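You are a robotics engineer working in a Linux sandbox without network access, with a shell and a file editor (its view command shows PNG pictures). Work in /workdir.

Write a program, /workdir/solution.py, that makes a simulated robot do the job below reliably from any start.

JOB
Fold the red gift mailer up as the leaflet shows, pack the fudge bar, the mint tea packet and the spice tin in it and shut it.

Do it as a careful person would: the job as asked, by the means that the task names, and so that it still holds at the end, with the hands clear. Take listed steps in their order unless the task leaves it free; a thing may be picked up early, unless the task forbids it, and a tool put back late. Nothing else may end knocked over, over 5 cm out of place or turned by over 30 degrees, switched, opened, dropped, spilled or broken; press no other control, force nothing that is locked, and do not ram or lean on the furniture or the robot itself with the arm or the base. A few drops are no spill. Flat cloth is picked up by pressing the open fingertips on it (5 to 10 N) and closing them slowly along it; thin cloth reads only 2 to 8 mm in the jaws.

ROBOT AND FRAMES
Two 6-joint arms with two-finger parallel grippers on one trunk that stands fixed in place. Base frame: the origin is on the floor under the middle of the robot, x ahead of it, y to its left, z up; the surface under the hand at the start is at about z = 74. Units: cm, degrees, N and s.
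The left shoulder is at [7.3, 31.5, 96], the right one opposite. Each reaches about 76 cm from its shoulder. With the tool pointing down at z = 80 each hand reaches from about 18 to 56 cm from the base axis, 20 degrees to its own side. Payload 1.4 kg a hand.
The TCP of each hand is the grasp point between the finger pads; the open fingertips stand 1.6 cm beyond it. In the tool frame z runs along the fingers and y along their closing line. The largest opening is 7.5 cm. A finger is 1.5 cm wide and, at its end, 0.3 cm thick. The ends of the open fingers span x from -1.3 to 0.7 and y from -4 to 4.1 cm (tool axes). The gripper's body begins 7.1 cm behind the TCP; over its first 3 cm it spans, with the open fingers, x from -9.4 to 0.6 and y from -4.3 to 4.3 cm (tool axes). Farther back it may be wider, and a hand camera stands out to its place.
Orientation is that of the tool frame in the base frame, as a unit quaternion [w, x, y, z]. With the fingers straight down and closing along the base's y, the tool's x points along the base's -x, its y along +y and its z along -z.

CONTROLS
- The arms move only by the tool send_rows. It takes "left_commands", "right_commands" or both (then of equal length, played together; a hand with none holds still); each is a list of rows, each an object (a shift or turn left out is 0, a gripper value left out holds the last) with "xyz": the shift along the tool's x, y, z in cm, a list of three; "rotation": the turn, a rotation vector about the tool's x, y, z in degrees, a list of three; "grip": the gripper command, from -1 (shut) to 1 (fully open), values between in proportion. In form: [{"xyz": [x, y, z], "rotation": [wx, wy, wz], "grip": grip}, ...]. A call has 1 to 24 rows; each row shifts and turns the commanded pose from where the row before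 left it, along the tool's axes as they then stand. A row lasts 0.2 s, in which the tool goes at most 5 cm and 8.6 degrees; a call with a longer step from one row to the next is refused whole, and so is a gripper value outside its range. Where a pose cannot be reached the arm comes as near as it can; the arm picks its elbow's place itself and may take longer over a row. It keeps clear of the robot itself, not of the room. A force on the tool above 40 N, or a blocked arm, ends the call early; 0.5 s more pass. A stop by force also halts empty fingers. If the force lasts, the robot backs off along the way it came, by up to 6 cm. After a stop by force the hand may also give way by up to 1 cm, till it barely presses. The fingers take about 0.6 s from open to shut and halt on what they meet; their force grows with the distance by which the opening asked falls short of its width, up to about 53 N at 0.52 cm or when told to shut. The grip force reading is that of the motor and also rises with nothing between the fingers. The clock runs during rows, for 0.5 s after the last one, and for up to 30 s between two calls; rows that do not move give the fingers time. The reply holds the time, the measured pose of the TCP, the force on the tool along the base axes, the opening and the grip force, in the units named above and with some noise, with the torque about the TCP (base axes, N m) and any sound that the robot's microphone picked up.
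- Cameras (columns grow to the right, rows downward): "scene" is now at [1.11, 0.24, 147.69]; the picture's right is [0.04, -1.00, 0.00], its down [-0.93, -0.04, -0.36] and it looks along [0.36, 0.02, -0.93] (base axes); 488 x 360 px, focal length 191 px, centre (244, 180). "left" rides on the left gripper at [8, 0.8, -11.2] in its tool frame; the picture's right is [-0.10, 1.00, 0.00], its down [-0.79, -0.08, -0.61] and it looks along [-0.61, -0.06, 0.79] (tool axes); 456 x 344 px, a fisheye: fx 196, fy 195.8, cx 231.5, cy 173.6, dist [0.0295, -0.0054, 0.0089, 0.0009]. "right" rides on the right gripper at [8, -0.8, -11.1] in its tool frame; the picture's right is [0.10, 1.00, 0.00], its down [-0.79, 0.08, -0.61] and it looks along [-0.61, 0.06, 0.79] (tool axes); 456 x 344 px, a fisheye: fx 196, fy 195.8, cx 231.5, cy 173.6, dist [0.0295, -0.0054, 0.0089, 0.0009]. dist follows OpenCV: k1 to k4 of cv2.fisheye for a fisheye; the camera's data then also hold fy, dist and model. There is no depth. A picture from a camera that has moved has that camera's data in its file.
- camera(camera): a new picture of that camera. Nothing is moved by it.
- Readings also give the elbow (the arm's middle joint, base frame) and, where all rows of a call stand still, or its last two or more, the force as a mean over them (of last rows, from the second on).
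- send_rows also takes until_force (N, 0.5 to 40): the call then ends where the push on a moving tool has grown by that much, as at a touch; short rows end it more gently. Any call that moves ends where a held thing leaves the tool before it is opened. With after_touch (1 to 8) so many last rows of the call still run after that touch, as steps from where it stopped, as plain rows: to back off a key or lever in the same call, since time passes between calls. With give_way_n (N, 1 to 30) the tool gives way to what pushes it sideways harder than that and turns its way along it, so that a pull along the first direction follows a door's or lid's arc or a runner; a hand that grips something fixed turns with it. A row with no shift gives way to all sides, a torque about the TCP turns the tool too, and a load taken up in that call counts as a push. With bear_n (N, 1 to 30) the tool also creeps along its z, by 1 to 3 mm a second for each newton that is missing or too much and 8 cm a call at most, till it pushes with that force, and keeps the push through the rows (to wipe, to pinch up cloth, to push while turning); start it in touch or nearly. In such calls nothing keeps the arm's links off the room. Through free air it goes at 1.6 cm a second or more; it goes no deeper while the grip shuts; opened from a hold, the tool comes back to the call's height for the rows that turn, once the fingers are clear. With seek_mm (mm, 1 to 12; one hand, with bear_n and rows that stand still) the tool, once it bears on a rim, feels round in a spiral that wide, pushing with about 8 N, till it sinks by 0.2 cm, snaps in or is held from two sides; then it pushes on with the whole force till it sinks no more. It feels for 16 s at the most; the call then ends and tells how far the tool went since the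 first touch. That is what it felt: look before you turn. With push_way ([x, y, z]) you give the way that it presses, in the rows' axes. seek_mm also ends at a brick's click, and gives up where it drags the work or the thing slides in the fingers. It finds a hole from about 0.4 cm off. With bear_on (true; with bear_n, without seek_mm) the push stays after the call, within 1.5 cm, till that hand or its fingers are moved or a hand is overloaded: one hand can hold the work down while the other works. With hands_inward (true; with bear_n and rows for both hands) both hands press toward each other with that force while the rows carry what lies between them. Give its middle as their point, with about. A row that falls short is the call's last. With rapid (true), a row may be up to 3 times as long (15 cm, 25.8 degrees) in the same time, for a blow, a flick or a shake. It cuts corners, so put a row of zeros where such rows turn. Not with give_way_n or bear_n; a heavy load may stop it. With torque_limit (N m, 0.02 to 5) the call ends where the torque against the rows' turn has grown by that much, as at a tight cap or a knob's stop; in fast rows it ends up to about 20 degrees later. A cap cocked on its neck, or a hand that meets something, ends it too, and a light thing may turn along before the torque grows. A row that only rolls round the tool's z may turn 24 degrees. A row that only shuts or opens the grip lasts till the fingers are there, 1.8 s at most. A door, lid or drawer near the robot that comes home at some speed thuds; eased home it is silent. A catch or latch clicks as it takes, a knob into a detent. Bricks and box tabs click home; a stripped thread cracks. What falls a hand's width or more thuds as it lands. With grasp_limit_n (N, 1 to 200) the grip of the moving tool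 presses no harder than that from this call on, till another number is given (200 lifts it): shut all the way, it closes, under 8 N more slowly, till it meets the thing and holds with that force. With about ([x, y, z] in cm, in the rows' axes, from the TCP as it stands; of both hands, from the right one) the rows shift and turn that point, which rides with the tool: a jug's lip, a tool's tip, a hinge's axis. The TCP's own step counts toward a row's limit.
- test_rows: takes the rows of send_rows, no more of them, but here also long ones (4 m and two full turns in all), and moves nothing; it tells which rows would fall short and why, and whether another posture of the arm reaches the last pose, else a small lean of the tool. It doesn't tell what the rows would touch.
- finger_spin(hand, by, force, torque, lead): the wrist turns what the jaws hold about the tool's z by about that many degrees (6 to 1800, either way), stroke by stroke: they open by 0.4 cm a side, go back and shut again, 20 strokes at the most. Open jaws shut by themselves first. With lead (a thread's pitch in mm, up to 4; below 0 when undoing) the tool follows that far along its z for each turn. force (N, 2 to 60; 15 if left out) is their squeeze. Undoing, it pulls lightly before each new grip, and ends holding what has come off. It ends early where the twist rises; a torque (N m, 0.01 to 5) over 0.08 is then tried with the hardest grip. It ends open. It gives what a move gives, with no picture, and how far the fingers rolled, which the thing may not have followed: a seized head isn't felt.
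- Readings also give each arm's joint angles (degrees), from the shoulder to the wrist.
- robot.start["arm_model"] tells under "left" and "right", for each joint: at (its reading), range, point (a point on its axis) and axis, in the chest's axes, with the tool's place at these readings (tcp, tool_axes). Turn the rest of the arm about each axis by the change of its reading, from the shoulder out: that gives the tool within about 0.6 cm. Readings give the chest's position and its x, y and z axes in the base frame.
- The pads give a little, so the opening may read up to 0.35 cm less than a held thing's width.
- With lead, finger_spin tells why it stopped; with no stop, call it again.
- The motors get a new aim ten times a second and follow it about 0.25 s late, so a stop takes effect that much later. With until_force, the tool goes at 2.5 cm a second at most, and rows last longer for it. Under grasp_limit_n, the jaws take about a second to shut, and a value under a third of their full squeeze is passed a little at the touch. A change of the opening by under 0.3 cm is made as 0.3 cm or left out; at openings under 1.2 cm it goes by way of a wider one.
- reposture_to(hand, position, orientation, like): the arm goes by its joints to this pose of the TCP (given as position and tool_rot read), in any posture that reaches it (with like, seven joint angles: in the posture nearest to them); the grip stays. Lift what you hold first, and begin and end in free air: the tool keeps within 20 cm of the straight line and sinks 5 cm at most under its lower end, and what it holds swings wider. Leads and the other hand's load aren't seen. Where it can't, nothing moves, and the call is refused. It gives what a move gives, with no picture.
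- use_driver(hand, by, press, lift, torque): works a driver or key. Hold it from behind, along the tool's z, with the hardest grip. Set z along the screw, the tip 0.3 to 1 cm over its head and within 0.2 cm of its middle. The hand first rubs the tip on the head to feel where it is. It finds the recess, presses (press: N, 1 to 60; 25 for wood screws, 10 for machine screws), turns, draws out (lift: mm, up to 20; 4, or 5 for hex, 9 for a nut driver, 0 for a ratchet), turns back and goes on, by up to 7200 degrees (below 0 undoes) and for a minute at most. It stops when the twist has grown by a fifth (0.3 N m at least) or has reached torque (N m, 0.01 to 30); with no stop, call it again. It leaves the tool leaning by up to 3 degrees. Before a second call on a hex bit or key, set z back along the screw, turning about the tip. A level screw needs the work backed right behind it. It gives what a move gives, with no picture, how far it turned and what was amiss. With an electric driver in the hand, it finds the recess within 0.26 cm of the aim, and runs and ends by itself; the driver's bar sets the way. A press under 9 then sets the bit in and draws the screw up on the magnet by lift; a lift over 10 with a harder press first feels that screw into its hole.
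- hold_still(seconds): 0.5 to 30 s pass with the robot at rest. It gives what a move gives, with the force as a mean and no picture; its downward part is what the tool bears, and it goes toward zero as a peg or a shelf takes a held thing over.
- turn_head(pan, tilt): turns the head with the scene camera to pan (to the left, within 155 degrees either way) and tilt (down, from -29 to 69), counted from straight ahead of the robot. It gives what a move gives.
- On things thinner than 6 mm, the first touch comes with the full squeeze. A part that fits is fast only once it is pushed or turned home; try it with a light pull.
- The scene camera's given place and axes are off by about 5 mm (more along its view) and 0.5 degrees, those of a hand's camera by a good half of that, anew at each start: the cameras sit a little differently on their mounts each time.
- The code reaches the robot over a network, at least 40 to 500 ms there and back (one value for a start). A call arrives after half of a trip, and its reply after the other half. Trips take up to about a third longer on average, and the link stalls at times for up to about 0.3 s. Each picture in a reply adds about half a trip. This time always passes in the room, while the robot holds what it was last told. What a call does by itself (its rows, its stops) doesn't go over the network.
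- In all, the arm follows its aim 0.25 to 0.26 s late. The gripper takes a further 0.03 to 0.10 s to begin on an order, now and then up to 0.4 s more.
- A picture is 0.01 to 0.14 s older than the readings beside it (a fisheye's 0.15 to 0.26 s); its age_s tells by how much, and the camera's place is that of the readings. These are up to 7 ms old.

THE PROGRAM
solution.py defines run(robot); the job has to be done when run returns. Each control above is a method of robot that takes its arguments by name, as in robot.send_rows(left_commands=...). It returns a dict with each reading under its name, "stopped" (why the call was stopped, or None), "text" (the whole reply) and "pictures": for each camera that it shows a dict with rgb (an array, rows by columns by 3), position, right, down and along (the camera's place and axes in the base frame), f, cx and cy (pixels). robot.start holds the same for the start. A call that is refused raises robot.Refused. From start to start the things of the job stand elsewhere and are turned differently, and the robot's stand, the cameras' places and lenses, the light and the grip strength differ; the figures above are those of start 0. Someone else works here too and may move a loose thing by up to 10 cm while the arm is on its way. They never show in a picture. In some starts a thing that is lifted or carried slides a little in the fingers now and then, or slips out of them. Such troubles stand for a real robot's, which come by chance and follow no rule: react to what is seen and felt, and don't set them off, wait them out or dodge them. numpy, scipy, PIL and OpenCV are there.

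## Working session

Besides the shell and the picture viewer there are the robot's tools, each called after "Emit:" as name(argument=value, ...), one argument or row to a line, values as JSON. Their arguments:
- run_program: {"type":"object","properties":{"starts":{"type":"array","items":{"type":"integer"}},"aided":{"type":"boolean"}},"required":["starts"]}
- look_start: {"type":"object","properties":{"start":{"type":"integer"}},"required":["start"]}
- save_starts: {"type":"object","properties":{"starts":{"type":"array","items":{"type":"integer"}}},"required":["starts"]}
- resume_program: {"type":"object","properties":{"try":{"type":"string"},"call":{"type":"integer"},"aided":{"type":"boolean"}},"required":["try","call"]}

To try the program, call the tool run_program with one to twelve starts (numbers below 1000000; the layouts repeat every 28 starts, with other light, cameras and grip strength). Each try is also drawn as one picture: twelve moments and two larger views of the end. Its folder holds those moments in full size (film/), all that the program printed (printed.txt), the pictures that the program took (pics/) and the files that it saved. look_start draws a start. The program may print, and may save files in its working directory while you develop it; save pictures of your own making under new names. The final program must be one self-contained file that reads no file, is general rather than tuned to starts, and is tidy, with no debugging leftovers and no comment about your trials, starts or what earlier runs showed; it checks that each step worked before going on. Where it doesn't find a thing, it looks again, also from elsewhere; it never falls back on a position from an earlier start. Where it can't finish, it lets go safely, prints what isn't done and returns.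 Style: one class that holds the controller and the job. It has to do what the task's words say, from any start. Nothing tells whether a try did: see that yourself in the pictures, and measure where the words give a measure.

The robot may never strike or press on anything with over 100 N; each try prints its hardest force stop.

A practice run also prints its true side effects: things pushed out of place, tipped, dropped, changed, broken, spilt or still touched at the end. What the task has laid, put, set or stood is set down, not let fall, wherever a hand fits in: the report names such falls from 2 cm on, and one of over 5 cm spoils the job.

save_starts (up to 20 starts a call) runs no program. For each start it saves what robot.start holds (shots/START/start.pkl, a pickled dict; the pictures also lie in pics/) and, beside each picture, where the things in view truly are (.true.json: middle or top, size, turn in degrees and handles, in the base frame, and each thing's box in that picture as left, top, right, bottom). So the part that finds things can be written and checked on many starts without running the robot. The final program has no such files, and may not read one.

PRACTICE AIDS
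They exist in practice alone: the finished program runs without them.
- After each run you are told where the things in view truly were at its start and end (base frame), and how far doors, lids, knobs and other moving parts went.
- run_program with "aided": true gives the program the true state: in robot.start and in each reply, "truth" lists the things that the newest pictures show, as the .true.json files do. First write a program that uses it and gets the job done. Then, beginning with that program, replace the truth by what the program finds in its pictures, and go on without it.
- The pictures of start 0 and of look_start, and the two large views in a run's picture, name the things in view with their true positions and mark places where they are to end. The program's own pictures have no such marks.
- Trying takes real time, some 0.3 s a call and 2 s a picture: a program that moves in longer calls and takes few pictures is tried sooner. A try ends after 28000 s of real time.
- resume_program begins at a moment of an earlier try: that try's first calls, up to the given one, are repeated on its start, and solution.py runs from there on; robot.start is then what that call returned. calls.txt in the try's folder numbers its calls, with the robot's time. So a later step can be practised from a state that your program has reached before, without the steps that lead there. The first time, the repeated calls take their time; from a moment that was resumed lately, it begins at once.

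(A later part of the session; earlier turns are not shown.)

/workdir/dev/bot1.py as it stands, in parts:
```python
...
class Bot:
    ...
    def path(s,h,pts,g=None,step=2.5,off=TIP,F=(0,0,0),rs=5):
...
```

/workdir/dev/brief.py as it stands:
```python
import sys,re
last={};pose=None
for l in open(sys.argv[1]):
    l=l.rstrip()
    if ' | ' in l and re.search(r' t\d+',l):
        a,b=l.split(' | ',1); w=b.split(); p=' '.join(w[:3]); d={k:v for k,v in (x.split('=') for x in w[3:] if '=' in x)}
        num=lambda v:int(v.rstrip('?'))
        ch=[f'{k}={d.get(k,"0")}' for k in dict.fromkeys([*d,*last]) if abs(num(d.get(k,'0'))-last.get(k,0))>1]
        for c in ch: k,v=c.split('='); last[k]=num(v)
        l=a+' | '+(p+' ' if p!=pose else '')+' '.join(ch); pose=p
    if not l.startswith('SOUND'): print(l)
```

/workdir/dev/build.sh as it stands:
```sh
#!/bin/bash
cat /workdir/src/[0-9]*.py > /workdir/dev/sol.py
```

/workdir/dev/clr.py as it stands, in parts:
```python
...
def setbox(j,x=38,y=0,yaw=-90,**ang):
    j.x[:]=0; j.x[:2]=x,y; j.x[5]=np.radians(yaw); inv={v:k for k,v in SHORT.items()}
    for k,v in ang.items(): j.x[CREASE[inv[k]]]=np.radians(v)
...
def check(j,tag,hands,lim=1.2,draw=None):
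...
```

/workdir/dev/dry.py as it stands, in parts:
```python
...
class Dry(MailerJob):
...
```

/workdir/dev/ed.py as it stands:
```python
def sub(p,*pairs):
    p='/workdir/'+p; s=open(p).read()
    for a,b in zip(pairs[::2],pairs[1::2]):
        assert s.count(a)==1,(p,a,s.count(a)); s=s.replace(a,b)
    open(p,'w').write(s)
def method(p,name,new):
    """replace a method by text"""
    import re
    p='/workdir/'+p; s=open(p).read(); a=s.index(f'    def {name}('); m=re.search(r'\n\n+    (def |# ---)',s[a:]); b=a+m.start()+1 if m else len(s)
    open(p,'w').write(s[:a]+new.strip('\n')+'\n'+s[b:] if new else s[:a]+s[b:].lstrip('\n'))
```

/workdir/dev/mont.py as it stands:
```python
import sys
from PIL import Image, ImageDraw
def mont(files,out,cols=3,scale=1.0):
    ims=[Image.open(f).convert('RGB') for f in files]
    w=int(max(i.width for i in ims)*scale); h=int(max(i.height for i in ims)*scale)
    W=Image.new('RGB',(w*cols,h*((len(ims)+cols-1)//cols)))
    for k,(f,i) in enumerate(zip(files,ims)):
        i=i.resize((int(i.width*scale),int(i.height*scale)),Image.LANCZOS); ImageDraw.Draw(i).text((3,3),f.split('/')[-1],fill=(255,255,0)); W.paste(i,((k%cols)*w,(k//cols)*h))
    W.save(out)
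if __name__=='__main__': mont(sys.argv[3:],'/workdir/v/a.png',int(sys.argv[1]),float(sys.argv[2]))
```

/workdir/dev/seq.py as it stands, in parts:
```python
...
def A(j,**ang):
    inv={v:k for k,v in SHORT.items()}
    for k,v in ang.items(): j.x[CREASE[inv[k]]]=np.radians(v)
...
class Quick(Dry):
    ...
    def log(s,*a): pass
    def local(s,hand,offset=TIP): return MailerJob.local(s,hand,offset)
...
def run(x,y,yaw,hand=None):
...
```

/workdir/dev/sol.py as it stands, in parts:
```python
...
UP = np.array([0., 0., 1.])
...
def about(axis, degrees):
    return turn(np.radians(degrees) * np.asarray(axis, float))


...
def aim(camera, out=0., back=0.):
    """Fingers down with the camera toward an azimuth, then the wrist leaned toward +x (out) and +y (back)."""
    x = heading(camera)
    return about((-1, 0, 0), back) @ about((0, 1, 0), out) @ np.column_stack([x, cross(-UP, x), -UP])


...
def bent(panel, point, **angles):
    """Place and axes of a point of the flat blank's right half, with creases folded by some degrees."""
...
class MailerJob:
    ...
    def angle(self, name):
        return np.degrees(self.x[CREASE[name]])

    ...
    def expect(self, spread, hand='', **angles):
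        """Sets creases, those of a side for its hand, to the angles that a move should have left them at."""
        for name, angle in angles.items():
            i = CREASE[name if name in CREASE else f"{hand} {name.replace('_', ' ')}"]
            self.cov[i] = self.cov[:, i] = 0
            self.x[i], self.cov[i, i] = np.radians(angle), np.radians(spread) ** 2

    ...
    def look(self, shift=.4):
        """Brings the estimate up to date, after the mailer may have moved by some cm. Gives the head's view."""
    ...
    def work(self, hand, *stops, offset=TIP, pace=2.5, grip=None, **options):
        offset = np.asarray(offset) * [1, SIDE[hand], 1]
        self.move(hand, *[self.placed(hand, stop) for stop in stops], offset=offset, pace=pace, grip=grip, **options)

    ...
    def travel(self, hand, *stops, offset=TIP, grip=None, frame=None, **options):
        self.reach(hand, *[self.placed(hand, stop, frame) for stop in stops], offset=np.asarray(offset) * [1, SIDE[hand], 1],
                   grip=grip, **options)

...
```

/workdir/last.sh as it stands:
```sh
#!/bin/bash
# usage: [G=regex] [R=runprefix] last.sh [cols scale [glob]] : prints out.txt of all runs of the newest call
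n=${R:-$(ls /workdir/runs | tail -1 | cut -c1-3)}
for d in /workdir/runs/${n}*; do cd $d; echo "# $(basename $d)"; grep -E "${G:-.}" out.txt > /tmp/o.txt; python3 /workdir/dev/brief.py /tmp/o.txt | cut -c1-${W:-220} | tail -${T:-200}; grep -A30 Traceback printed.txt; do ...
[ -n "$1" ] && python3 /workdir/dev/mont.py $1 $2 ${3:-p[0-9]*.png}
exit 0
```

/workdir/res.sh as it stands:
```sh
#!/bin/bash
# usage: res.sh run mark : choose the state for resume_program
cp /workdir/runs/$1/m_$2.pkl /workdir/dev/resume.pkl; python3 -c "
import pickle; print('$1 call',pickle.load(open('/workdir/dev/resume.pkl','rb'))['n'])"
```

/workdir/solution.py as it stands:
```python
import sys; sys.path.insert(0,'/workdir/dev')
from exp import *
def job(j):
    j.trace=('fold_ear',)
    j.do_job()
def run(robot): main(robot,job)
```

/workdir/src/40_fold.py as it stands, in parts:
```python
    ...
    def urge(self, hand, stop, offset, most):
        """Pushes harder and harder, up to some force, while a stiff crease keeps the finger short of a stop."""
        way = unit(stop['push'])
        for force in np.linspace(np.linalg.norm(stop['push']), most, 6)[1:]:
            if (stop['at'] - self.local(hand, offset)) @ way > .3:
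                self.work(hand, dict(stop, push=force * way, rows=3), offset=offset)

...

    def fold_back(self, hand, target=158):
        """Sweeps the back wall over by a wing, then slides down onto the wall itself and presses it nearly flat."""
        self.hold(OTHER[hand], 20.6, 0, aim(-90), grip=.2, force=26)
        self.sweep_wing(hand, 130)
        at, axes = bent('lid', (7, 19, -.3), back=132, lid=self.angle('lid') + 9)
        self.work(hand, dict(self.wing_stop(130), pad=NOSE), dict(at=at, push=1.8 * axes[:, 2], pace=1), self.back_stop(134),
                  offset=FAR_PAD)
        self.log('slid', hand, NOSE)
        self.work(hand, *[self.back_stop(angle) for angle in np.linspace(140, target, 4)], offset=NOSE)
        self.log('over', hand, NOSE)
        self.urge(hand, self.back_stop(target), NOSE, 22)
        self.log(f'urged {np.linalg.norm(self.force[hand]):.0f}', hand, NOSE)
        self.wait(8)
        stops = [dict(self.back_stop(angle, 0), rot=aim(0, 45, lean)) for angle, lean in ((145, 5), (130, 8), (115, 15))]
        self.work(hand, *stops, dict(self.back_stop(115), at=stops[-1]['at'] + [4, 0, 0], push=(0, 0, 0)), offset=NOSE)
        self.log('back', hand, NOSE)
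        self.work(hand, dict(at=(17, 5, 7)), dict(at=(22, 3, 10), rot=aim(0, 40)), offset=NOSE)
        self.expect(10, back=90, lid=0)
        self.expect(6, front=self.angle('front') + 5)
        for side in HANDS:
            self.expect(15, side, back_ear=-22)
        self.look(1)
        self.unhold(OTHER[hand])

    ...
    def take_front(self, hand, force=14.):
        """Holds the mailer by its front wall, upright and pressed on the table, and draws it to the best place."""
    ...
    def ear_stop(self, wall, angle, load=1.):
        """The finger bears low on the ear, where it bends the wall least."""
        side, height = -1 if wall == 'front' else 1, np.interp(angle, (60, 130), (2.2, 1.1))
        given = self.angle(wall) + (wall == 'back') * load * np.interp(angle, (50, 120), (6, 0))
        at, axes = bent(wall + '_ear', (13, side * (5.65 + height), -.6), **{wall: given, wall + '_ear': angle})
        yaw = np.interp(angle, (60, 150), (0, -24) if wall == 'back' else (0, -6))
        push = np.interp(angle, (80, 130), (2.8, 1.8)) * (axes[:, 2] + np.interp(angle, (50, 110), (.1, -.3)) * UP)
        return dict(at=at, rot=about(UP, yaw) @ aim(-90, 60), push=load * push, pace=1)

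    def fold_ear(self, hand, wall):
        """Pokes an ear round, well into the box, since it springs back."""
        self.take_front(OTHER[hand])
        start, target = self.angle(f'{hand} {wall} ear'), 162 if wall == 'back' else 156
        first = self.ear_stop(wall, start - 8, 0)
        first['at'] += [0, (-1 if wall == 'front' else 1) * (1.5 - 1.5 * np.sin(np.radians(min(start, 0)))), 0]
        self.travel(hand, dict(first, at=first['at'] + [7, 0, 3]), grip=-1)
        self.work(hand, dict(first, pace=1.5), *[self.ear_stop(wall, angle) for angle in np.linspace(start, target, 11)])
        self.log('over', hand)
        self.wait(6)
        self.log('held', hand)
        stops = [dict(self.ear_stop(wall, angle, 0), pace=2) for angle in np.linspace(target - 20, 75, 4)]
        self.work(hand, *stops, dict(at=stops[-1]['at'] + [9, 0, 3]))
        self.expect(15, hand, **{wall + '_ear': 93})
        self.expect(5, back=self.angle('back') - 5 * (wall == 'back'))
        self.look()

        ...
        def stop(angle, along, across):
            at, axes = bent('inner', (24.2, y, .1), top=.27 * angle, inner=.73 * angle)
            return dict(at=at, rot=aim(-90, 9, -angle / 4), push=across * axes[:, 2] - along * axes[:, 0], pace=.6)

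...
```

Emit:
resume_program(
  try="078_start0",
  call=158,
  aided=true,
)

```text
start 0: the program ran to its end; ended at 485 s after 116 calls; force stops 0; side effects: treats front is still touched; picture: runs/083_start0/film.png
truly, at the start (base frame, cm): red gift mailer middle [32.0, 9.2, 74.1], turned -108.0 degrees; fudge bar middle [42.1, 36.6, 74.9], turned 139.0 degrees; red gift mailer inside top [32.4, 9.0, 74.3], turned -108.0 degrees; mint tea packet middle [54.6, 30.0, 74.9], turned -149.0 degrees; spice tin middle [58.2, -20.1, 74.9], turned -178.0 degrees; red gift mailer right outer wall middle [28.0, -3.2, 74.1], turned to -0.0 degrees (shut 90.0, open 0.0); red gift mailer right wall top middle [26.8, -7.0, 74.1], turned to 0.0 degrees (shut 90.0, open 0.0); red gift mailer right inner wall middle [25.6, -10.7, 74.1], turned to 0.0 degrees (shut 90.0, open 0.0); red gift mailer right front ear middle [19.7, 1.0, 74.1], turned to -0.0 degrees (shut 90.0, open 0.0); red gift mailer right back ear middle [37.2, -4.6, 74.1], turned to 0.0 degrees (shut 90.0, open 0.0); red gift mailer front wall middle [23.2, 12.0, 74.1], turned to -0.0 degrees (shut 90.0, open 0.0); red gift mailer back wall middle [40.9, 6.3, 74.1], turned to -0.0 degrees (shut 90.0, open 0.0); red gift mailer right lid wing middle [46.2, -6.9, 74.1], turned to 0.0 degrees (shut 90.0, open 0.0); red gift mailer lid middle [49.6, 3.5, 74.1], turned to -0.0 degrees (shut 90.0, open 0.0); red gift mailer left front ear middle [26.8, 22.9, 74.1], turned to -0.0 degrees (shut 90.0, open 0.0); red gift mailer left outer wall middle [36.0, 21.5, 74.1], turned to -0.0 degrees (shut 90.0, open 0.0)
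truly, at the end (base frame, cm): red gift mailer middle [37.2, -0.2, 74.2], turned -94.0 degrees; fudge bar middle [47.3, 47.0, 74.9], turned -158.0 degrees; red gift mailer inside top [37.6, -0.2, 74.3], turned -94.0 degrees; mint tea packet middle [34.7, 47.9, 74.9], turned -145.0 degrees; spice tin middle [55.6, -34.3, 74.9], turned 160.0 degrees; red gift mailer front wall middle [31.5, 0.2, 77.8], turned to 89.4 degrees (shut 90.0, open 0.0); red gift mailer right inner wall middle [35.7, -21.1, 74.2], turned to 0.2 degrees (shut 90.0, open 0.0); red gift mailer right wall top middle [36.0, -17.2, 74.2], turned to 1.1 degrees (shut 90.0, open 0.0); red gift mailer left front ear middle [32.3, 11.7, 77.7], turned to -1.2 degrees (shut 90.0, open 0.0); red gift mailer right back ear middle [41.5, -12.1, 77.6], turned to 4.8 degrees (shut 90.0, open 0.0); red gift mailer right outer wall middle [36.3, -13.2, 74.2], turned to 0.0 degrees (shut 90.0, open 0.0); red gift mailer left outer wall middle [38.1, 12.8, 74.2], turned to 0.4 degrees (shut 90.0, open 0.0); red gift mailer back wall middle [42.5, -0.6, 77.8], turned to 95.2 degrees (shut 90.0, open 0.0); red gift mailer right lid wing middle [40.9, -11.4, 86.8], turned to -0.1 degrees (shut 90.0, open 0.0); red gift mailer right front ear middle [30.7, -11.3, 77.7], turned to 0.4 degrees (shut 90.0, open 0.0); red gift mailer lid middle [41.7, -0.5, 86.9], turned to -0.2 degrees (shut 90.0, open 0.0)
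truly, parts that move: red gift mailer right outer wall turns from 90 (shut) to 0 (open) degrees: -0 at the start, -1.7 to 2.9 on the way, 0 at the end; red gift mailer right wall top turns from 90 (shut) to 0 (open) degrees: 0 at the start, -0.2 to 1.3 on the way, 1.1 at the end; red gift mailer right inner wall turns from 90 (shut) to 0 (open) degrees: 0 at the start, 0 to 0.8 on the way, 0.2 at the end; red gift mailer right front ear turns from 90 (shut) to 0 (open) degrees: -0 at the start, -5.2 to 0.4 on the way, 0.4 at the end; red gift mailer right back ear turns from 90 (shut) to 0 (open) degrees: 0 at the start, -51 to 30.3 on the way, 4.8 at the end; red gift mailer front wall turns from 90 (shut) to 0 (open) degrees: -0 at the start, -0 to 137.5 on the way, 89.4 at the end; red gift mailer back wall turns from 90 (shut) to 0 (open) degrees: -0 at the start, -0 to 162.6 on the way, 95.2 at the end; red gift mailer right lid wing turns from 90 (shut) to 0 (open) degrees: 0 at the start, -0.1 to 0.2 on the way, -0.1 at the end
```

```bash
cd /workdir; W=150 T=3000 ./last.sh | grep -v '^==\|seen\|gripped\| set d\| held d' | head -250
```

```text
# 083_start0
158 >> the front wall is not up | 39.2,-0.1,75.4 -88 t12 back=13 lid=-2
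164 L hold<crease_front [] | 39.0,-0.1,74.2 -88 t0 
164 hold 21 d 0.0,-7.8,0.3 at 0.5,-8.8,0.3 F 1,-3,25 | 
168 tipped d -9.9,0.2,22.0 at -10.1,0.2,21.8 F -1,6,2 | 38.1,-0.1,77.3 -88 t34 front=33 back=65 lid=8 lw=5 lo=2 ro=2
176 L crease_front<raise_front [0.4,0.2,-0.0 tip8 front+9 back-8] | 37.3,-0.6,76.7 -84 t27 front=15 back=27 lid=0 lw=0 lo=0 ro=0
176 >> the front wall is not up | 
182 L hold<fold_front [] | 36.7,-0.7,74.1 -84 t0 
182 hold 21 d 4.0,4.2,0.3 at 4.5,3.8,0.0 F 0,1,22 | 
185 over d -4.0,-1.7,4.1 at -3.9,-1.7,4.3 F -5,-9,6 | 36.8,-0.6,74.1 -85 t0 front=136 lfe=-2 rfe=-2
191 L fold_front<raise_front [] | front=81 lfe=0 rfe=0
192 >> the back wall is not up | 37.6,-0.5,76.8 -85 t28 
198 L hold<fold_back [] | 36.9,-0.6,74.2 -85 t0 
198 hold 26 d 20.6,-0.1,0.3 at 20.8,-0.2,0.0 F -3,1,28 | back=25 lid=2
202 swept d -9.9,-4.8,11.1 at -10.2,-5.4,10.8 F 2,6,0 | 36.9,-0.6,74.1 -85 t0 back=132 lid=6 lw=3
204 slid d -7.0,1.8,4.8 at -7.8,-0.1,5.1 F -5,-6,9 | 37.0,-0.6,74.1 -85 t0 back=141 lid=2 lbe=-7 lw=11 rbe=-7
205 over d -7.0,0.2,2.8 at -7.9,-0.4,4.5 F -9,1,22 | back=145 lbe=-17 rbe=-17
208 urged 15 d -7.0,0.2,2.8 at -8.2,-1.5,3.2 F -6,5,24 | front=65 back=156 lid=-3 lbe=-51 lw=6 rbe=-51
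210 back d -11.0,3.5,5.8 at -10.3,4.2,6.3 F 4,6,-2 | 37.0,-0.6,74.2 -85 t0 back=113 lbe=-22 lw=8 rbe=-44 ro=-2 lid=0
215 L fold_back<raise_rear [front+14 lw-6 rbe+21] | back=100 lbe=-35 ro=0
216 >> the right back ear is not in | 37.0,-0.6,74.1 -85 t0 
221 L take_front<fold_ear [] | 
228 L take_front<fold_ear [] | 39.2,0.4,74.2 -89 t0 front=86 back=97
228 front held 0.22 d -3.0,-6.3,4.2 at -3.3,-6.3,3.8 F 0,-3,12 | 
230  . 0.0,-0.0,0.0 d 10.8,11.5,2.8 at 10.7,11.1,2.5 F 2,2,1 | 
231  . 2.0,-1.9,-0.2 d 11.3,8.4,3.1 at 11.7,7.7,2.6 F 1,7,-3 | rbe=-22
232  . 1.1,-2.5,-0.3 d 12.4,7.4,2.8 at 12.5,6.1,2.2 F -3,-1,-3 | rbe=-3
233  . 0.2,-2.7,-0.4 d 13.0,6.1,2.5 at 12.9,5.0,1.9 F 1,8,-3 | rbe=15
234  . -0.8,-2.6,-0.3 d 13.0,4.7,2.2 at 13.1,4.6,2.0 F 2,8,-4 | 
235  . -1.7,-2.1,-0.2 d 12.6,3.3,1.9 at 12.8,4.2,2.1 F 3,8,-4 | 39.0,0.2,74.2 -91 t0 
236  . -2.4,-1.4,-0.2 d 11.7,2.2,1.6 at 12.0,4.2,2.0 F 4,8,-3 | 38.8,0.1,74.2 -92 t0 rbe=17
237  . -2.8,-0.5,-0.4 d 10.5,1.6,1.3 at 11.1,4.3,2.0 F 4,9,-3 | 38.7,0.0,74.2 -92 t0 
238  . -2.4,0.4,-0.5 d 9.0,1.4,1.1 at 9.9,4.9,1.8 F 4,8,-3 | 
239  . -1.7,1.0,-0.5 d 7.6,1.7,0.9 at 9.1,5.1,1.7 F 6,7,-1 | 38.5,0.2,74.2 -91 t0 front=88
240  . -1.1,1.4,-0.4 d 6.3,2.5,0.8 at 7.7,5.9,1.9 F 7,4,5 | rbe=21
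241  . -0.6,1.7,-0.3 d 5.4,3.6,1.0 at 7.0,6.4,2.0 F 11,-0,5 | 38.5,0.3,74.2 -91 t0 rfe=-4
241 over d 5.4,3.6,1.0 at 7.0,6.4,2.0 F 11,-0,5 | 
243  . -0.0,0.0,-0.0 d 6.3,2.5,0.8 at 6.9,5.8,2.1 F -2,7,-4 | 38.3,0.3,74.3 -92 t2 front=90 rfe=-2
244  . -0.0,0.0,-0.0 d 7.7,1.7,0.9 at 7.6,4.9,2.3 F -5,5,-4 | 38.0,0.1,74.4 -94 t2 rfe=0
245  . -0.0,0.0,-0.0 d 9.2,1.4,1.2 at 9.1,4.2,2.4 F -4,2,0 | 37.9,0.0,74.2 -94 t1 
246  . -0.0,-0.0,-0.0 d 10.8,1.8,1.6 at 10.8,3.6,2.0 F -1,-2,3 | 37.8,0.0,74.2 -94 t0 front=88 back=99 rbe=11
247  . 0.0,0.0,0.0 d 19.8,1.8,4.6 at 20.1,2.5,4.6 F -3,-5,3 | 37.9,0.0,74.2 -94 t0 rbe=5
251 L fold_ear<step2 [1.0,0.2,5.5 rbe+102] | 
251 >> the right back ear is not in | 
253  . 0.0,-0.0,-0.0 d 13.0,7.8,2.5 at 13.0,7.6,2.5 F 2,-0,2 | 37.9,0.0,74.2 -93 t0 
254  . -0.2,-2.7,-0.4 d 13.0,5.5,2.4 at 13.0,5.0,2.4 F 2,4,-3 | rbe=15
255  . -1.0,-2.5,-0.4 d 13.0,4.4,2.1 at 13.0,4.9,2.3 F 2,8,-4 | 
256  . -1.7,-2.2,-0.3 d 12.7,3.4,1.8 at 12.9,4.9,2.2 F 3,8,-3 | 
257  . -2.2,-1.7,-0.2 d 12.1,2.5,1.6 at 12.4,4.9,2.2 F 4,9,-2 | 
258  . -2.6,-1.0,-0.3 d 11.2,1.9,1.4 at 11.7,5.1,2.1 F 5,9,-1 | 
259  . -2.7,-0.3,-0.4 d 10.2,1.5,1.2 at 10.8,5.5,2.0 F 4,9,-1 | 
260  . -2.4,0.4,-0.5 d 9.1,1.4,1.0 at 10.1,5.7,1.9 F 5,8,-0 | 
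261  . -1.9,0.9,-0.5 d 8.0,1.5,0.9 at 9.3,5.9,1.9 F 8,6,5 | lid=-3 rbe=19
262  . -1.4,1.2,-0.4 d 7.0,2.0,0.7 at 8.5,6.4,1.9 F 10,6,4 | 37.9,0.1,74.2 -93 t0 rbe=22
263  . -1.0,1.5,-0.3 d 6.1,2.7,0.8 at 7.7,7.0,2.0 F 9,6,5 | 37.9,0.1,74.3 -93 t1 rbe=27 ro=-2 lid=0
264  . -0.6,1.7,-0.3 d 5.4,3.6,0.9 at 6.8,7.4,2.0 F 8,1,6 | 37.9,0.1,74.2 -93 t0 back=97 rbe=30 ro=0
264 over d 5.4,3.6,0.9 at 6.8,7.4,2.0 F 8,1,6 | 
266  . -0.0,0.0,-0.0 d 6.3,2.5,0.8 at 6.8,6.7,2.3 F -3,7,-3 | 37.6,0.1,74.4 -93 t2 front=91 back=95
267  . -0.0,0.0,-0.0 d 7.7,1.7,0.8 at 7.4,6.0,2.6 F -4,6,-4 | 37.3,0.0,74.5 -95 t3 front=93
268  . -0.0,0.0,-0.0 d 9.2,1.4,1.1 at 8.9,5.1,2.5 F -5,5,-3 | 37.0,-0.3,74.4 -96 t3 
269  . -0.0,-0.0,-0.0 d 10.8,1.7,1.5 at 11.2,4.1,1.7 F 1,-1,3 | 37.0,-0.3,74.2 -96 t0 front=89 rbe=25
270  . 0.0,0.0,0.0 d 19.8,1.7,4.5 at 19.9,2.5,4.6 F -0,0,-3 | 37.2,-0.2,74.2 -94 t0 rbe=5
274 L fold_ear<step2 [rbe+89] | 
274 >> the right back ear is not in | 
ABORT the right back ear is not in
```

```bash
cd /workdir && python3 - <<'E'
import sys; sys.path.insert(0,'/workdir/dev')
from ed import *
sub('src/40_fold.py',"""        for force in np.linspace(np.linalg.norm(stop['push']), most, 6)[1:]:
            if (stop['at'] - self.local(hand, offset)) @ way > .3:
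""","""        for force in np.arange(np.linalg.norm(stop['push']) + 2, most, 2):
            if (stop['at'] - self.local(hand, offset)) @ way > .2:
""","def fold_back(self, hand, target=158):","def fold_back(self, hand, target=152):",
"np.interp(angle, (60, 130), (2.2, 1.1))","1.3",
"""        given = self.angle(wall) + (wall == 'back') * load * np.interp(angle, (50, 120), (6, 0))
        at, axes = bent(wall + '_ear', (13, side * (5.65 + height), -.6), **{wall: given, wall + '_ear': angle})
""","""        at, axes = bent(wall + '_ear', (13, side * (5.65 + height), -.6), **{wall: self.angle(wall), wall + '_ear': angle})
""","np.interp(angle, (80, 130), (2.8, 1.8))","np.interp(angle, (80, 130), (2.4, 1.8))",
"""    def fold_ear(self, hand, wall):""",'''    def lean_back(self, hand):
        """Leans the back wall outward a little, so that its ears don't drag on the flat sides."""
        rot = about(UP, -35) @ aim(-90, 55)
        self.travel(hand, dict(at=(18, -1, 9), rot=rot), grip=-1)
        self.work(hand, dict(at=(7, 1.5, 6)), dict(at=(7, 6.6, 5.5), pace=1), dict(at=(7, 2, 6)), dict(at=(20, 0, 8)))
        self.expect(6, back=min(self.angle('back') - 8, 80))
        self.look()

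    def fold_ear(self, hand, wall):''',
"""        start, target = self.angle(f'{hand} {wall} ear'), 162""","""        if wall == 'back' and self.angle('back') > 84:
            self.lean_back(hand)
        start, target = self.angle(f'{hand} {wall} ear'), 162""",
"""        self.work(hand, dict(first, pace=1.5), *[self.ear_stop(wall, angle) for angle in np.linspace(start, target, 11)])
        self.log('over', hand)
""","""        stops = [self.ear_stop(wall, angle) for angle in np.linspace(start, target, 11)]
        self.work(hand, dict(first, pace=1.5), *stops[:6])
        if np.linalg.norm(stops[5]['at'] - self.local(hand)) > 2.2:
            self.work(hand, dict(at=self.local(hand) + [9, 0, 2]))
            self.expect(4, back=self.angle('back') + 8 * (wall == 'back'))
            return self.look()
        self.work(hand, *stops[6:])
        self.log('over', hand)
""")
E
bash dev/build.sh; cd dev; cat > d1.py <<'E'
from seq import *
j=Dry(); setbox(j,38.5,0,-90,back=92,front=87); j.quiet=True
j.take_front('left'); j.quiet=False
j.state=lambda t:A(j,back=92-20*np.interp(t,(.3,.55),(0,1)))
j.lean_back('right'); j.state=None; A(j,back=80)
j.fold_ear('right','back')
print(run(38.5,0,-90))
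E
python3 d1.py; cd ..; ./res.sh 083_start0 192
```

```text
r 10: 
r+l 19: r:f-/rbe 0.0@8-10; r:rail/rw 0.0@4-10; r:f-/back 0.0@10-10; r:f+/rw 0.0@6-10; r:f+/rbe 0.0@8-10; r:f+/back 0.0@8-10; r:f+/lid 0.5@10-10
r 6: 
r+l 19: r:f+/rbe 0.0@8-18; r:f-/rbe 0.0@8-18
r+l 10: r:f+/rbe 0.0@0-9; r:cam/rfe 0.0@8-9; r:f-/rbe 0.0@0-9; r:f+/back 0.0@8-9; r:f-/back 0.0@8-9; r:rail/rw 0.1@6-9; r:rail/rbe 0.2@8-9
  -- over
  -- held
r+l 12: r:f+/rbe 0.0@0-6; r:f-/rbe 0.0@0-6; r:f+/back 0.2@0-0; r:rail/rw 0.4@0-0; r:f-/back 0.5@0-0; r:cam/rfe 0.5@0-0; r:rail/rbe 0.7@0-0

083_start0 call 192
```

```bash
cd /workdir/dev; cat > d1.py <<'E'
from seq import *
j=Dry(); 
for b,y in((92,4.2),(72,6.6)):
  setbox(j,38.5,0,-90,back=b,front=87)
  for yaw,cam,out in ((-35,-90,55),(-50,-90,55),(-60,-90,45),(-50,-90,68),(-45,0,50),(-60,0,45),(-70,0,35)):
    check(j,f'{b} {yaw} {cam} {out}',{'right':((7,y,5.3),about(UP,yaw)@aim(cam,out),TIP,0),'left':((3.2,-5.9,4.2),aim(0,38,-3),TIP,.3)},lim=1)
E
python3 d1.py | sed 's/| l q[^|]*//' | cut -c1-200
```

```text
92 -35 -90 55 | r q[135, -37, 58, 64] f+/back:0.0 rail/rw:0.0 f+/rbe:0.0 f-/rbe:0.0 f+/rw:0.0 f-/back:0.0 f+/lid:0.7 | LR  | cmd 
92 -50 -90 55 | r q[143, -49, 73, 78] rail/rw:0.0 f+/rbe:0.2 f+/back:0.3 f-/rbe:0.5 f-/back:0.6 f+/rw:0.6 | LR  | cmd 
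92 -60 -90 45 | r q[140, -31, 86, 86] rail/rw:0.0 f+/rbe:0.4 f+/back:0.4 f+/rw:0.5 f-/back:0.7 f-/rbe:0.8 | LR rail/cam:2.3 | cmd rail/cam:2.3
92 -50 -90 68 | r q[147, -80, 70, 82] rail/rfe:0.0 f+/back:0.5 f+/rbe:0.5 f-/back:0.6 f-/rbe:0.6 | LR  | cmd 
92 -45 0 50 | r q[135, -28, 77, -11] rail/rw:0.0 f-/rw:0.0 f-/lid:0.0 rail/lid:0.0 f-/back:0.3 f+/back:0.7 rail/flap:0.8 | LR  | cmd 
92 -60 0 45 | r q[132, -20, 92, 2] rail/lid:0.0 f-/rw:0.0 rail/rw:0.0 f-/lid:0.0 rail/flap:0.1 f-/back:0.2 f-/flap:0.3 | LR  | cmd 
92 -70 0 35 | r q[119, 0, 98, 12] f+/lid:0.0 j5/flap:0.0 rail/lid:0.0 rail/flap:0.0 rail/rw:0.0 f-/back:0.0 f-/lid:0.0 | LR  | cmd 
72 -35 -90 55 | r q[129, -33, 57, 63] rail/rw:0.0 f+/back:0.0 f-/rbe:0.0 f+/rbe:0.0 f+/rw:0.0 f-/back:0.0 f+/lid:0.6 | LR  | cmd 
72 -50 -90 55 | r q[138, -45, 72, 77] f+/back:0.0 f-/back:0.0 f+/rbe:0.1 f-/rbe:0.2 f+/rw:0.7 f+/lid:1.0 | LR  | cmd 
72 -60 -90 45 | r q[134, -28, 85, 85] f+/back:0.0 f-/back:0.1 f+/rbe:0.3 f-/rbe:0.5 f+/rw:0.8 f+/lid:1.0 | LR rail/cam:2.4 | cmd rail/cam:2.4
72 -50 -90 68 | r q[142, -75, 69, 81] f-/back:0.0 f+/back:0.0 f-/rbe:0.2 f+/rbe:0.2 cam/rfe:0.5 | LR  | cmd 
72 -45 0 50 | r q[130, -25, 75, -13] f-/back:0.1 f+/back:0.4 f-/lid:0.5 f+/lid:0.9 f-/rw:1.0 | LR  | cmd 
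72 -60 0 45 | r q[126, -18, 90, 0] f-/back:0.1 f+/back:0.2 f-/lid:0.4 f+/lid:0.7 f-/rw:1.0 | LR  | cmd 
72 -70 0 35 | r q[114, 2, 97, 10] f-/back:0.0 f+/back:0.1 f-/lid:0.1 f+/lid:0.3 rail/rw:0.5 rail/lid:0.7 f-/rw:0.8 | LR  | cmd 
```

```bash
cd /workdir && python3 - <<'E'
import sys; sys.path.insert(0,'/workdir/dev')
from ed import *
sub('src/40_fold.py',"""        rot = about(UP, -35) @ aim(-90, 55)
        self.travel(hand, dict(at=(18, -1, 9), rot=rot), grip=-1)
        self.work(hand, dict(at=(7, 1.5, 6)), dict(at=(7, 6.6, 5.5), pace=1), dict(at=(7, 2, 6)), dict(at=(20, 0, 8)))
""","""        self.travel(hand, dict(at=(18, 0, 9), rot=about(UP, -50) @ aim(-90, 58)), grip=-1)
        self.work(hand, dict(at=(7, 1.5, 6)), dict(at=(7, 6.6, 5.3), pace=1), dict(at=(7, 2, 6)), dict(at=(20, 1, 9)))
""")
E
bash dev/build.sh; cd dev; cat > d1.py <<'E'
from seq import *
j=Dry(); setbox(j,38.5,0,-90,back=92,front=87); j.quiet=True
j.take_front('left'); j.quiet=False
j.state=lambda t:A(j,back=92-20*np.interp(t,(.3,.55),(0,1)))
j.lean_back('right'); j.state=None; A(j,back=80)
print(run(38.5,0,-90))
E
python3 d1.py; cd ..; sed -i '/j.trace/d' solution.py
```

```text
r 11: 
r+l 19: r:f+/back 0.0@10-10; r:rail/rfe 0.0@4-12; r:f-/back 0.0@10-10; r:f+/rbe 0.2@10-10; r:f-/rbe 0.2@10-10
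```

Emit:
resume_program(
  try="083_start0",
  call=192,
  aided=true,
)

```text
start 0: the program ran to its end; ended at 611 s after 156 calls; force stops 0; side effects: treats front is still touched; picture: runs/084_start0/film.png
truly, at the start (base frame, cm): red gift mailer middle [32.0, 9.2, 74.1], turned -108.0 degrees; fudge bar middle [42.1, 36.6, 74.9], turned 139.0 degrees; red gift mailer inside top [32.4, 9.0, 74.3], turned -108.0 degrees; mint tea packet middle [54.6, 30.0, 74.9], turned -149.0 degrees; spice tin middle [58.2, -20.1, 74.9], turned -178.0 degrees; red gift mailer right outer wall middle [28.0, -3.2, 74.1], turned to -0.0 degrees (shut 90.0, open 0.0); red gift mailer right wall top middle [26.8, -7.0, 74.1], turned to 0.0 degrees (shut 90.0, open 0.0); red gift mailer right inner wall middle [25.6, -10.7, 74.1], turned to 0.0 degrees (shut 90.0, open 0.0); red gift mailer right front ear middle [19.7, 1.0, 74.1], turned to -0.0 degrees (shut 90.0, open 0.0); red gift mailer right back ear middle [37.2, -4.6, 74.1], turned to 0.0 degrees (shut 90.0, open 0.0); red gift mailer front wall middle [23.2, 12.0, 74.1], turned to -0.0 degrees (shut 90.0, open 0.0); red gift mailer back wall middle [40.9, 6.3, 74.1], turned to -0.0 degrees (shut 90.0, open 0.0); red gift mailer right lid wing middle [46.2, -6.9, 74.1], turned to 0.0 degrees (shut 90.0, open 0.0); red gift mailer lid middle [49.6, 3.5, 74.1], turned to -0.0 degrees (shut 90.0, open 0.0); red gift mailer left front ear middle [26.8, 22.9, 74.1], turned to -0.0 degrees (shut 90.0, open 0.0); red gift mailer left outer wall middle [36.0, 21.5, 74.1], turned to -0.0 degrees (shut 90.0, open 0.0)
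truly, at the end (base frame, cm): red gift mailer middle [39.3, 0.6, 74.2], turned -89.0 degrees; red gift mailer inside top [39.7, 0.6, 74.3], turned -89.0 degrees; spice tin middle [55.6, -34.3, 74.9], turned 160.0 degrees; red gift mailer front wall middle [33.4, 0.4, 77.8], turned to 86.8 degrees (shut 90.0, open 0.0); red gift mailer left front ear middle [33.1, 11.9, 77.7], turned to -1.2 degrees (shut 90.0, open 0.0); red gift mailer left outer wall middle [39.0, 13.6, 74.2], turned to 0.0 degrees (shut 90.0, open 0.0); red gift mailer back wall middle [45.0, 0.7, 77.8], turned to 88.9 degrees (shut 90.0, open 0.0); red gift mailer right front ear middle [36.2, -8.5, 77.8], turned to 89.5 degrees (shut 90.0, open 0.0); red gift mailer right inner wall middle [39.5, -8.1, 78.1], turned to 109.6 degrees (shut 90.0, open 0.0); red gift mailer right wall top middle [39.5, -8.4, 81.6], turned to 69.3 degrees (shut 90.0, open 0.0); red gift mailer left back ear middle [46.0, 11.9, 77.6], turned to -29.8 degrees (shut 90.0, open 0.0); red gift mailer lid middle [45.2, 0.7, 86.9], turned to -0.0 degrees (shut 90.0, open 0.0); red gift mailer right outer wall middle [39.5, -8.8, 77.8], turned to 89.9 degrees (shut 90.0, open 0.0); red gift mailer left wall top middle [38.9, 17.6, 74.2], turned to -0.0 degrees (shut 90.0, open 0.0); red gift mailer right lid wing middle [45.4, -10.2, 86.9], turned to 0.2 degrees (shut 90.0, open 0.0); red gift mailer left lid wing middle [44.5, 11.6, 86.9], turned to 7.7 degrees (shut 90.0, open 0.0)
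truly, parts that move: red gift mailer right outer wall turns from 90 (shut) to 0 (open) degrees: -0 at the start, -1.5 to 90.6 on the way, 89.9 at the end; red gift mailer right wall top turns from 90 (shut) to 0 (open) degrees: 0 at the start, -0.2 to 98.4 on the way, 69.3 at the end; red gift mailer right inner wall turns from 90 (shut) to 0 (open) degrees: 0 at the start, 0 to 111.3 on the way, 109.6 at the end; red gift mailer right front ear turns from 90 (shut) to 0 (open) degrees: -0 at the start, -5.2 to 163.4 on the way, 89.5 at the end; red gift mailer right back ear turns from 90 (shut) to 0 (open) degrees: 0 at the start, -37.6 to 165.6 on the way, 89.5 at the end; red gift mailer front wall turns from 90 (shut) to 0 (open) degrees: -0 at the start, -0 to 137.5 on the way, 86.8 at the end; red gift mailer back wall turns from 90 (shut) to 0 (open) degrees: -0 at the start, -0 to 159.9 on the way, 88.9 at the end; red gift mailer right lid wing turns from 90 (shut) to 0 (open) degrees: 0 at the start, 0 to 0.2 on the way, 0.2 at the end
```

```bash
cd /workdir; W=150 T=3000 ./last.sh | grep -v '^==\|seen\|gripped\| set d\| held d' | head -250
```

```text
# 084_start0
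192 >> the back wall is not up | 37.6,-0.5,76.8 -85 t28 front=81 back=27
198 L hold<fold_back [] | 36.9,-0.6,74.2 -85 t0 lid=-2
198 hold 26 d 20.6,-0.1,0.3 at 20.7,-0.2,0.0 F -3,2,28 | back=25 lid=0
202 swept d -9.9,-4.8,11.2 at -10.2,-5.3,10.8 F 1,6,0 | 36.9,-0.6,74.1 -85 t0 back=132 lid=6 lw=3
204 slid d -7.0,1.8,4.8 at -7.1,0.2,5.2 F -4,-5,8 | 37.0,-0.6,74.1 -86 t0 back=139 lid=2 lbe=-5 lw=12 rbe=-5
205 over d -7.0,0.5,3.4 at -7.2,-0.0,4.7 F -6,3,16 | back=144 lbe=-13 rbe=-13
208 urged 10 d -7.0,0.5,3.4 at -7.2,-0.6,3.9 F -5,3,18 | front=76 back=150 lbe=-33 lw=8 rbe=-33 lid=0
210 back d -11.0,3.5,5.8 at -10.3,4.1,6.2 F 2,7,-2 | 37.0,-0.6,74.2 -86 t0 front=66 back=114 lbe=-20 rbe=-38
215 L fold_back<raise_rear [front+11 lw-6] | back=97 lbe=-29
216 >> the right back ear is not in | 37.0,-0.6,74.1 -86 t0 
221 L take_front<fold_ear [] | 
228 L take_front<fold_ear [] | 39.2,0.4,74.2 -89 t0 front=86 back=94
228 front held 0.22 d -3.0,-6.2,4.2 at -3.3,-6.3,3.8 F -0,-2,14 | 
234 L lean_back<fold_ear [] | back=81
236  . 0.0,-0.0,0.0 d 11.3,11.6,0.9 at 11.2,11.3,0.8 F 1,1,2 | 
237  . 1.5,-1.9,0.6 d 11.7,8.9,0.9 at 12.0,8.2,0.7 F 1,9,-4 | rbe=-18
238  . 0.7,-2.3,0.6 d 12.6,7.8,1.1 at 12.5,6.9,0.9 F -0,8,-4 | back=84 rbe=-4
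239  . -0.1,-2.4,0.6 d 13.0,6.4,1.3 at 12.9,5.6,1.2 F 0,7,-4 | rbe=13
240  . -0.9,-2.2,0.6 d 13.0,5.0,1.6 at 12.8,4.4,1.6 F 2,7,-4 | rbe=29
241  . -1.6,-1.8,0.5 d 12.5,3.8,1.8 at 12.1,3.3,1.8 F 3,6,-4 | back=86 rbe=47
242  . -2.1,-1.1,0.2 d 11.5,2.7,2.0 at 11.2,2.2,2.0 F 3,5,-4 | rbe=65
243  . -2.4,-0.3,-0.2 d 10.3,2.1,2.1 at 10.1,1.1,1.9 F 3,6,-4 | rbe=81
244  . -2.1,0.4,-0.6 d 8.9,1.8,2.1 at 8.8,1.4,1.7 F 1,4,-5 | rbe=96
245  . -1.6,1.0,-0.7 d 7.5,2.1,2.1 at 7.7,1.9,1.5 F 2,4,-5 | rbe=112
246  . -1.1,1.4,-0.8 d 6.3,2.9,1.9 at 6.6,3.0,1.7 F 2,1,4 | back=84 rbe=136
247  . -0.6,1.7,-0.8 d 5.4,3.9,1.8 at 5.6,4.4,1.8 F 2,-4,5 | back=79 rbe=164
247 over d 5.4,3.9,1.8 at 5.6,4.4,1.8 F 2,-4,5 | 
249  . -0.0,0.0,-0.0 d 6.3,2.8,1.9 at 6.3,2.9,1.8 F -2,4,-6 | back=78 rbe=137
250  . -0.0,0.0,-0.0 d 7.7,2.1,2.1 at 7.7,2.7,2.0 F -2,-1,-4 | rbe=116
251  . -0.0,0.0,-0.0 d 9.2,1.9,2.1 at 9.3,2.7,2.3 F -1,-5,4 | rbe=98
252  . -0.0,-0.0,-0.0 d 10.8,2.2,2.0 at 10.8,3.1,2.2 F -2,-5,4 | 
253  . 0.0,0.0,0.0 d 19.8,2.2,5.0 at 20.0,3.1,5.1 F -2,-5,2 | 
257 L fold_ear<step2 [-0.3,-0.3,0.1] | 
257 >> the right front ear is not in | 
259  . 0.0,0.0,0.0 d 12.8,-8.6,1.4 at 13.0,-8.8,1.1 F 2,1,4 | 
260  . 0.0,2.4,0.4 d 13.0,-6.5,1.4 at 13.2,-5.3,1.2 F -3,-4,3 | rfe=23
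261  . -0.6,2.3,0.4 d 13.1,-5.4,1.5 at 13.2,-4.4,1.4 F -3,-5,3 | rfe=31
262  . -1.2,2.1,0.4 d 12.8,-4.4,1.5 at 13.0,-3.3,1.6 F 1,-5,3 | rfe=41
263  . -1.7,1.7,0.3 d 12.3,-3.4,1.6 at 12.4,-2.5,1.6 F 2,-4,3 | rfe=52
264  . -2.1,1.1,0.1 d 11.6,-2.6,1.6 at 11.6,-1.5,1.7 F 1,-5,4 | rfe=63
265  . -2.3,0.5,-0.2 d 10.6,-2.0,1.7 at 10.5,-2.0,1.7 F 2,2,1 | rfe=73
266  . -2.2,-0.1,-0.4 d 9.5,-1.7,1.7 at 9.4,-1.7,1.8 F 2,4,-4 | rfe=87
267  . -1.9,-0.7,-0.6 d 8.4,-1.7,1.7 at 8.4,-2.1,1.3 F 3,4,-5 | rfe=104
268  . -1.5,-1.1,-0.6 d 7.3,-2.0,1.7 at 7.4,-2.4,1.3 F 1,6,-5 | rfe=123
269  . -1.1,-1.4,-0.6 d 6.4,-2.6,1.6 at 6.4,-3.0,1.3 F 2,5,-4 | rfe=144
270  . -0.7,-1.6,-0.6 d 5.7,-3.4,1.6 at 5.7,-3.9,1.1 F 1,4,-5 | rfe=163
270 over d 5.7,-3.4,1.6 at 5.7,-3.9,1.1 F 1,4,-5 | 
272  . -0.0,-0.0,-0.0 d 6.6,-2.4,1.7 at 6.8,-1.9,1.6 F 0,-4,2 | rfe=127
273  . -0.0,-0.0,-0.0 d 7.9,-1.8,1.7 at 8.1,-1.2,1.8 F -1,-4,4 | rfe=107
274  . -0.0,-0.0,-0.0 d 9.4,-1.7,1.7 at 9.4,-0.9,1.8 F -1,-4,4 | rfe=97
275  . -0.0,0.0,-0.0 d 10.8,-2.1,1.7 at 10.8,-1.6,1.7 F -1,-5,4 | 
276  . 0.0,0.0,0.0 d 19.8,-2.1,4.7 at 19.8,-1.1,4.7 F -2,-4,3 | 
280 L fold_ear<step2 [-0.3,-0.2,0.1] | 
280 >> the right side is not latched | 
282 seated d 24.2,-3.0,-0.0 at 24.5,-3.0,0.1 F 10,-5,4 | 
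283 lifted d 21.1,-3.0,6.1 at 20.6,-2.7,6.0 F 2,6,-1 | 39.2,0.5,74.2 -89 t0 ro=12 rt=18 ri=28
290 L crease_side<close_side [rt-6 ri+5] | rt=6 ri=13 ro=0
290 >> the right side is not latched | 
292 straight d 7.3,6.4,4.5 at 7.5,6.5,4.4 F 1,8,-3 | back=89
297 L straighten_back<close_side [] | 
299 under d 19.0,-2.3,1.1 at 19.2,-2.5,0.8 F 3,4,-5 | ro=9 rt=14 ri=23
300 up d 10.0,-2.3,6.6 at 9.8,-2.2,6.8 F 3,6,-3 | ro=88 rt=6 ri=13
301 8 2.98 d 9.3,-2.3,9.6 at 9.1,-2.3,9.7 F -1,-1,-4 | rt=8
302 35 3.58 d 8.3,-2.3,9.5 at 8.0,-2.4,9.4 F 3,3,-2 | ro=91 rt=20 ri=24
303 55 3.58 d 7.7,-2.3,9.0 at 7.5,-2.5,8.9 F 4,1,0 | 39.2,0.5,74.1 -89 t0 rt=38
304 75 3.59 d 7.3,-2.3,8.4 at 7.2,-2.5,8.1 F 1,1,0 | 39.2,0.5,74.2 -89 t0 rt=62
305 100 2.76 d 7.0,-2.3,7.5 at 7.2,-2.6,7.1 F 2,-4,5 | 39.2,0.5,74.1 -89 t0 rt=93
306 120 3.07 d 6.7,-2.3,6.5 at 6.5,-2.7,6.4 F 3,-4,3 | rfe=93 rbe=96 rt=98 ri=26
307 135 3.53 d 6.1,-2.3,5.1 at 5.9,-2.4,5.3 F 4,-4,4 | rbe=94 ri=36
308 150 3.4 d 6.3,-2.3,3.7 at 6.0,-2.2,3.8 F 3,-2,3 | 39.2,0.5,74.2 -89 t0 ri=51
311 squeezed 0.86 d 8.6,-1.3,1.1 at 8.8,-1.1,1.3 F -4,3,-2 | 39.3,0.5,74.1 -89 t0 rfe=90 rbe=90 rt=69 ri=111
315 pinched 0.91 d 8.7,-1.3,2.2 at 8.9,-1.2,2.5 F -1,0,0 | 39.3,0.5,74.2 -89 t0 
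316 open d 8.7,-1.3,2.2 at 8.8,-1.1,2.5 F -1,-0,-3 | 
317 pressed None d 9.0,-0.5,7.8 at 9.0,-1.2,7.6 F -1,-1,24 | 39.3,0.5,74.1 -89 t0 ri=109
322 L latch_side<close_side [rt+14 ri-14] | 39.3,0.5,74.2 -89 t0 
322 >> the right side is not latched | 
324 under d 19.0,-2.3,1.1 at 18.9,-2.8,1.0 F 3,3,-5 | 
325 up d 10.0,-2.3,6.6 at 9.6,-2.4,7.1 F 1,4,-4 | 
326 8 3.0 d 9.3,-2.3,9.6 at 9.1,-2.4,9.7 F -1,-0,-6 | 39.3,0.6,74.2 -89 t0 ro=80 rt=55 ri=63
327 35 3.54 d 8.3,-2.3,9.5 at 7.7,-3.0,8.9 F 1,5,-4 | ro=85
328 55 3.54 d 7.7,-2.3,9.0 at 7.6,-3.1,7.9 F 1,4,-4 | ro=82
329 75 3.48 d 7.3,-2.3,8.4 at 7.6,-3.2,7.3 F 1,2,-0 | ro=80 rt=47 ri=73
STOP 330 stopped in row 3 (right hand): the held thing left the tool; the commanded pose is now the measured one
331 100 2.74 d 7.0,-2.3,7.5 at 7.7,-3.3,6.1 F 1,-3,3 | 39.3,0.5,74.2 -89 t0 ro=88 rt=69 ri=84
332 120 3.04 d 6.7,-2.3,6.5 at 7.1,-3.5,5.5 F 2,-4,2 | ri=81
333 135 3.34 d 6.1,-2.3,5.1 at 6.3,-3.1,4.4 F 4,-5,2 | 
334 150 3.34 d 6.3,-2.3,3.7 at 6.2,-2.7,3.3 F 4,-4,2 | rt=71 ri=84
337 squeezed 0.86 d 8.6,-1.3,1.1 at 8.8,-1.1,1.0 F -4,4,-3 | 39.3,0.6,74.1 -89 t0 ro=90 rt=69 ri=111
341 pinched 1.0 d 8.7,-1.3,2.2 at 8.8,-1.1,2.4 F -2,1,-0 | 39.3,0.6,74.2 -89 t0 
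342 open d 8.7,-1.3,2.2 at 8.8,-1.1,2.4 F -2,3,-2 | 
343 pressed None d 8.9,-0.5,7.8 at 8.9,-1.3,7.5 F -0,-2,26 | 39.3,0.6,74.1 -89 t0 ri=109
348 L latch_side<close_side [rt+16 ri-14] | 39.3,0.6,74.2 -89 t0 
348 >> the right side is not latched | 
ABORT the right side is not latched
```

```bash
cd /workdir/runs; grep -l "pressed" */out.txt | tail -12; for f in $(grep -l "pinch" */out.txt | tail -9); do echo $f; grep -E "squeez|pinch|open|press|click" $f | grep -v SOUND | sed -E 's/front=[0-9]+ |lid=[-0-9]+ |.[fb]e=[-0-9?]+ //g' | cut -c1-170 | head -14; done
```

```text
056_start12/out.txt
057_start12/out.txt
060_start12/out.txt
084_start0/out.txt
036_start12/out.txt
56 pinched 0.22 d 10.5,-9.3,2.0 at 10.5,-9.2,2.6 F 1,0,1 | 40.3,1.4,74.1 -90 t0 rfe=52
71 pinched 0.22 d 10.5,9.3,2.0 at 10.4,9.6,2.3 F 0,2,-0 | 40.2,1.4,74.1 -93 t0 rbe=52
059_start12/out.txt
244 pinch w0.87 73.4 106.7 d -8.7,-1.3,2.2 at -8.7,-1.5,2.2 F 2,1,4 | 36.9,1.0,74.2 -91 t0 back=88 lo=90 lt=73 li=107 ro=90 rt=80 ri=99
060_start12/out.txt
247 pinched 0.9 d -8.7,-1.3,2.2 at -8.7,-1.4,2.2 F 1,-1,3 | 36.9,1.0,74.2 -91 t0 back=88 lo=90 lt=74 li=106 ro=90 rt=80 ri=99
248 open d -8.7,-1.3,2.2 at -8.8,-1.5,2.1 F 2,2,1 | 36.9,1.0,74.2 -91 t0 back=88 lo=90 lt=74 li=105 ro=90 rt=80 ri=99
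NOTE 249 heard click, click
249 pressed click, click d -8.8,-0.5,7.8 at -8.7,-1.4,7.6 F 0,-1,23 | 36.9,1.0,74.1 -91 t0 back=89 lo=90 lt=86 li=94 ro=90 rt=80 ri=99
084_start0/out.txt
311 squeezed 0.86 d 8.6,-1.3,1.1 at 8.8,-1.1,1.3 F -4,3,-2 | 39.3,0.5,74.1 -89 t0 back=89 lw=8? ro=90 rt=69 ri=111
315 pinched 0.91 d 8.7,-1.3,2.2 at 8.9,-1.2,2.5 F -1,0,0 | 39.3,0.5,74.2 -89 t0 back=89 lw=8? ro=90 rt=70 ri=111
316 open d 8.7,-1.3,2.2 at 8.8,-1.1,2.5 F -1,-0,-3 | 39.3,0.5,74.2 -89 t0 back=89 lw=8? ro=90 rt=69 ri=110
317 pressed None d 9.0,-0.5,7.8 at 9.0,-1.2,7.6 F -1,-1,24 | 39.3,0.5,74.1 -89 t0 back=89 lw=8? ro=90 rt=70 ri=109
337 squeezed 0.86 d 8.6,-1.3,1.1 at 8.8,-1.1,1.0 F -4,4,-3 | 39.3,0.6,74.1 -89 t0 back=89 lw=8? ro=90 rt=69 ri=111
341 pinched 1.0 d 8.7,-1.3,2.2 at 8.8,-1.1,2.4 F -2,1,-0 | 39.3,0.6,74.2 -89 t0 back=89 lw=8? ro=90 rt=69 ri=110
342 open d 8.7,-1.3,2.2 at 8.8,-1.1,2.4 F -2,3,-2 | 39.3,0.6,74.2 -89 t0 back=89 lw=8? ro=90 rt=69 ri=110
343 pressed None d 8.9,-0.5,7.8 at 8.9,-1.3,7.5 F -0,-2,26 | 39.3,0.6,74.1 -89 t0 back=89 lw=8? ro=90 rt=70 ri=109
```

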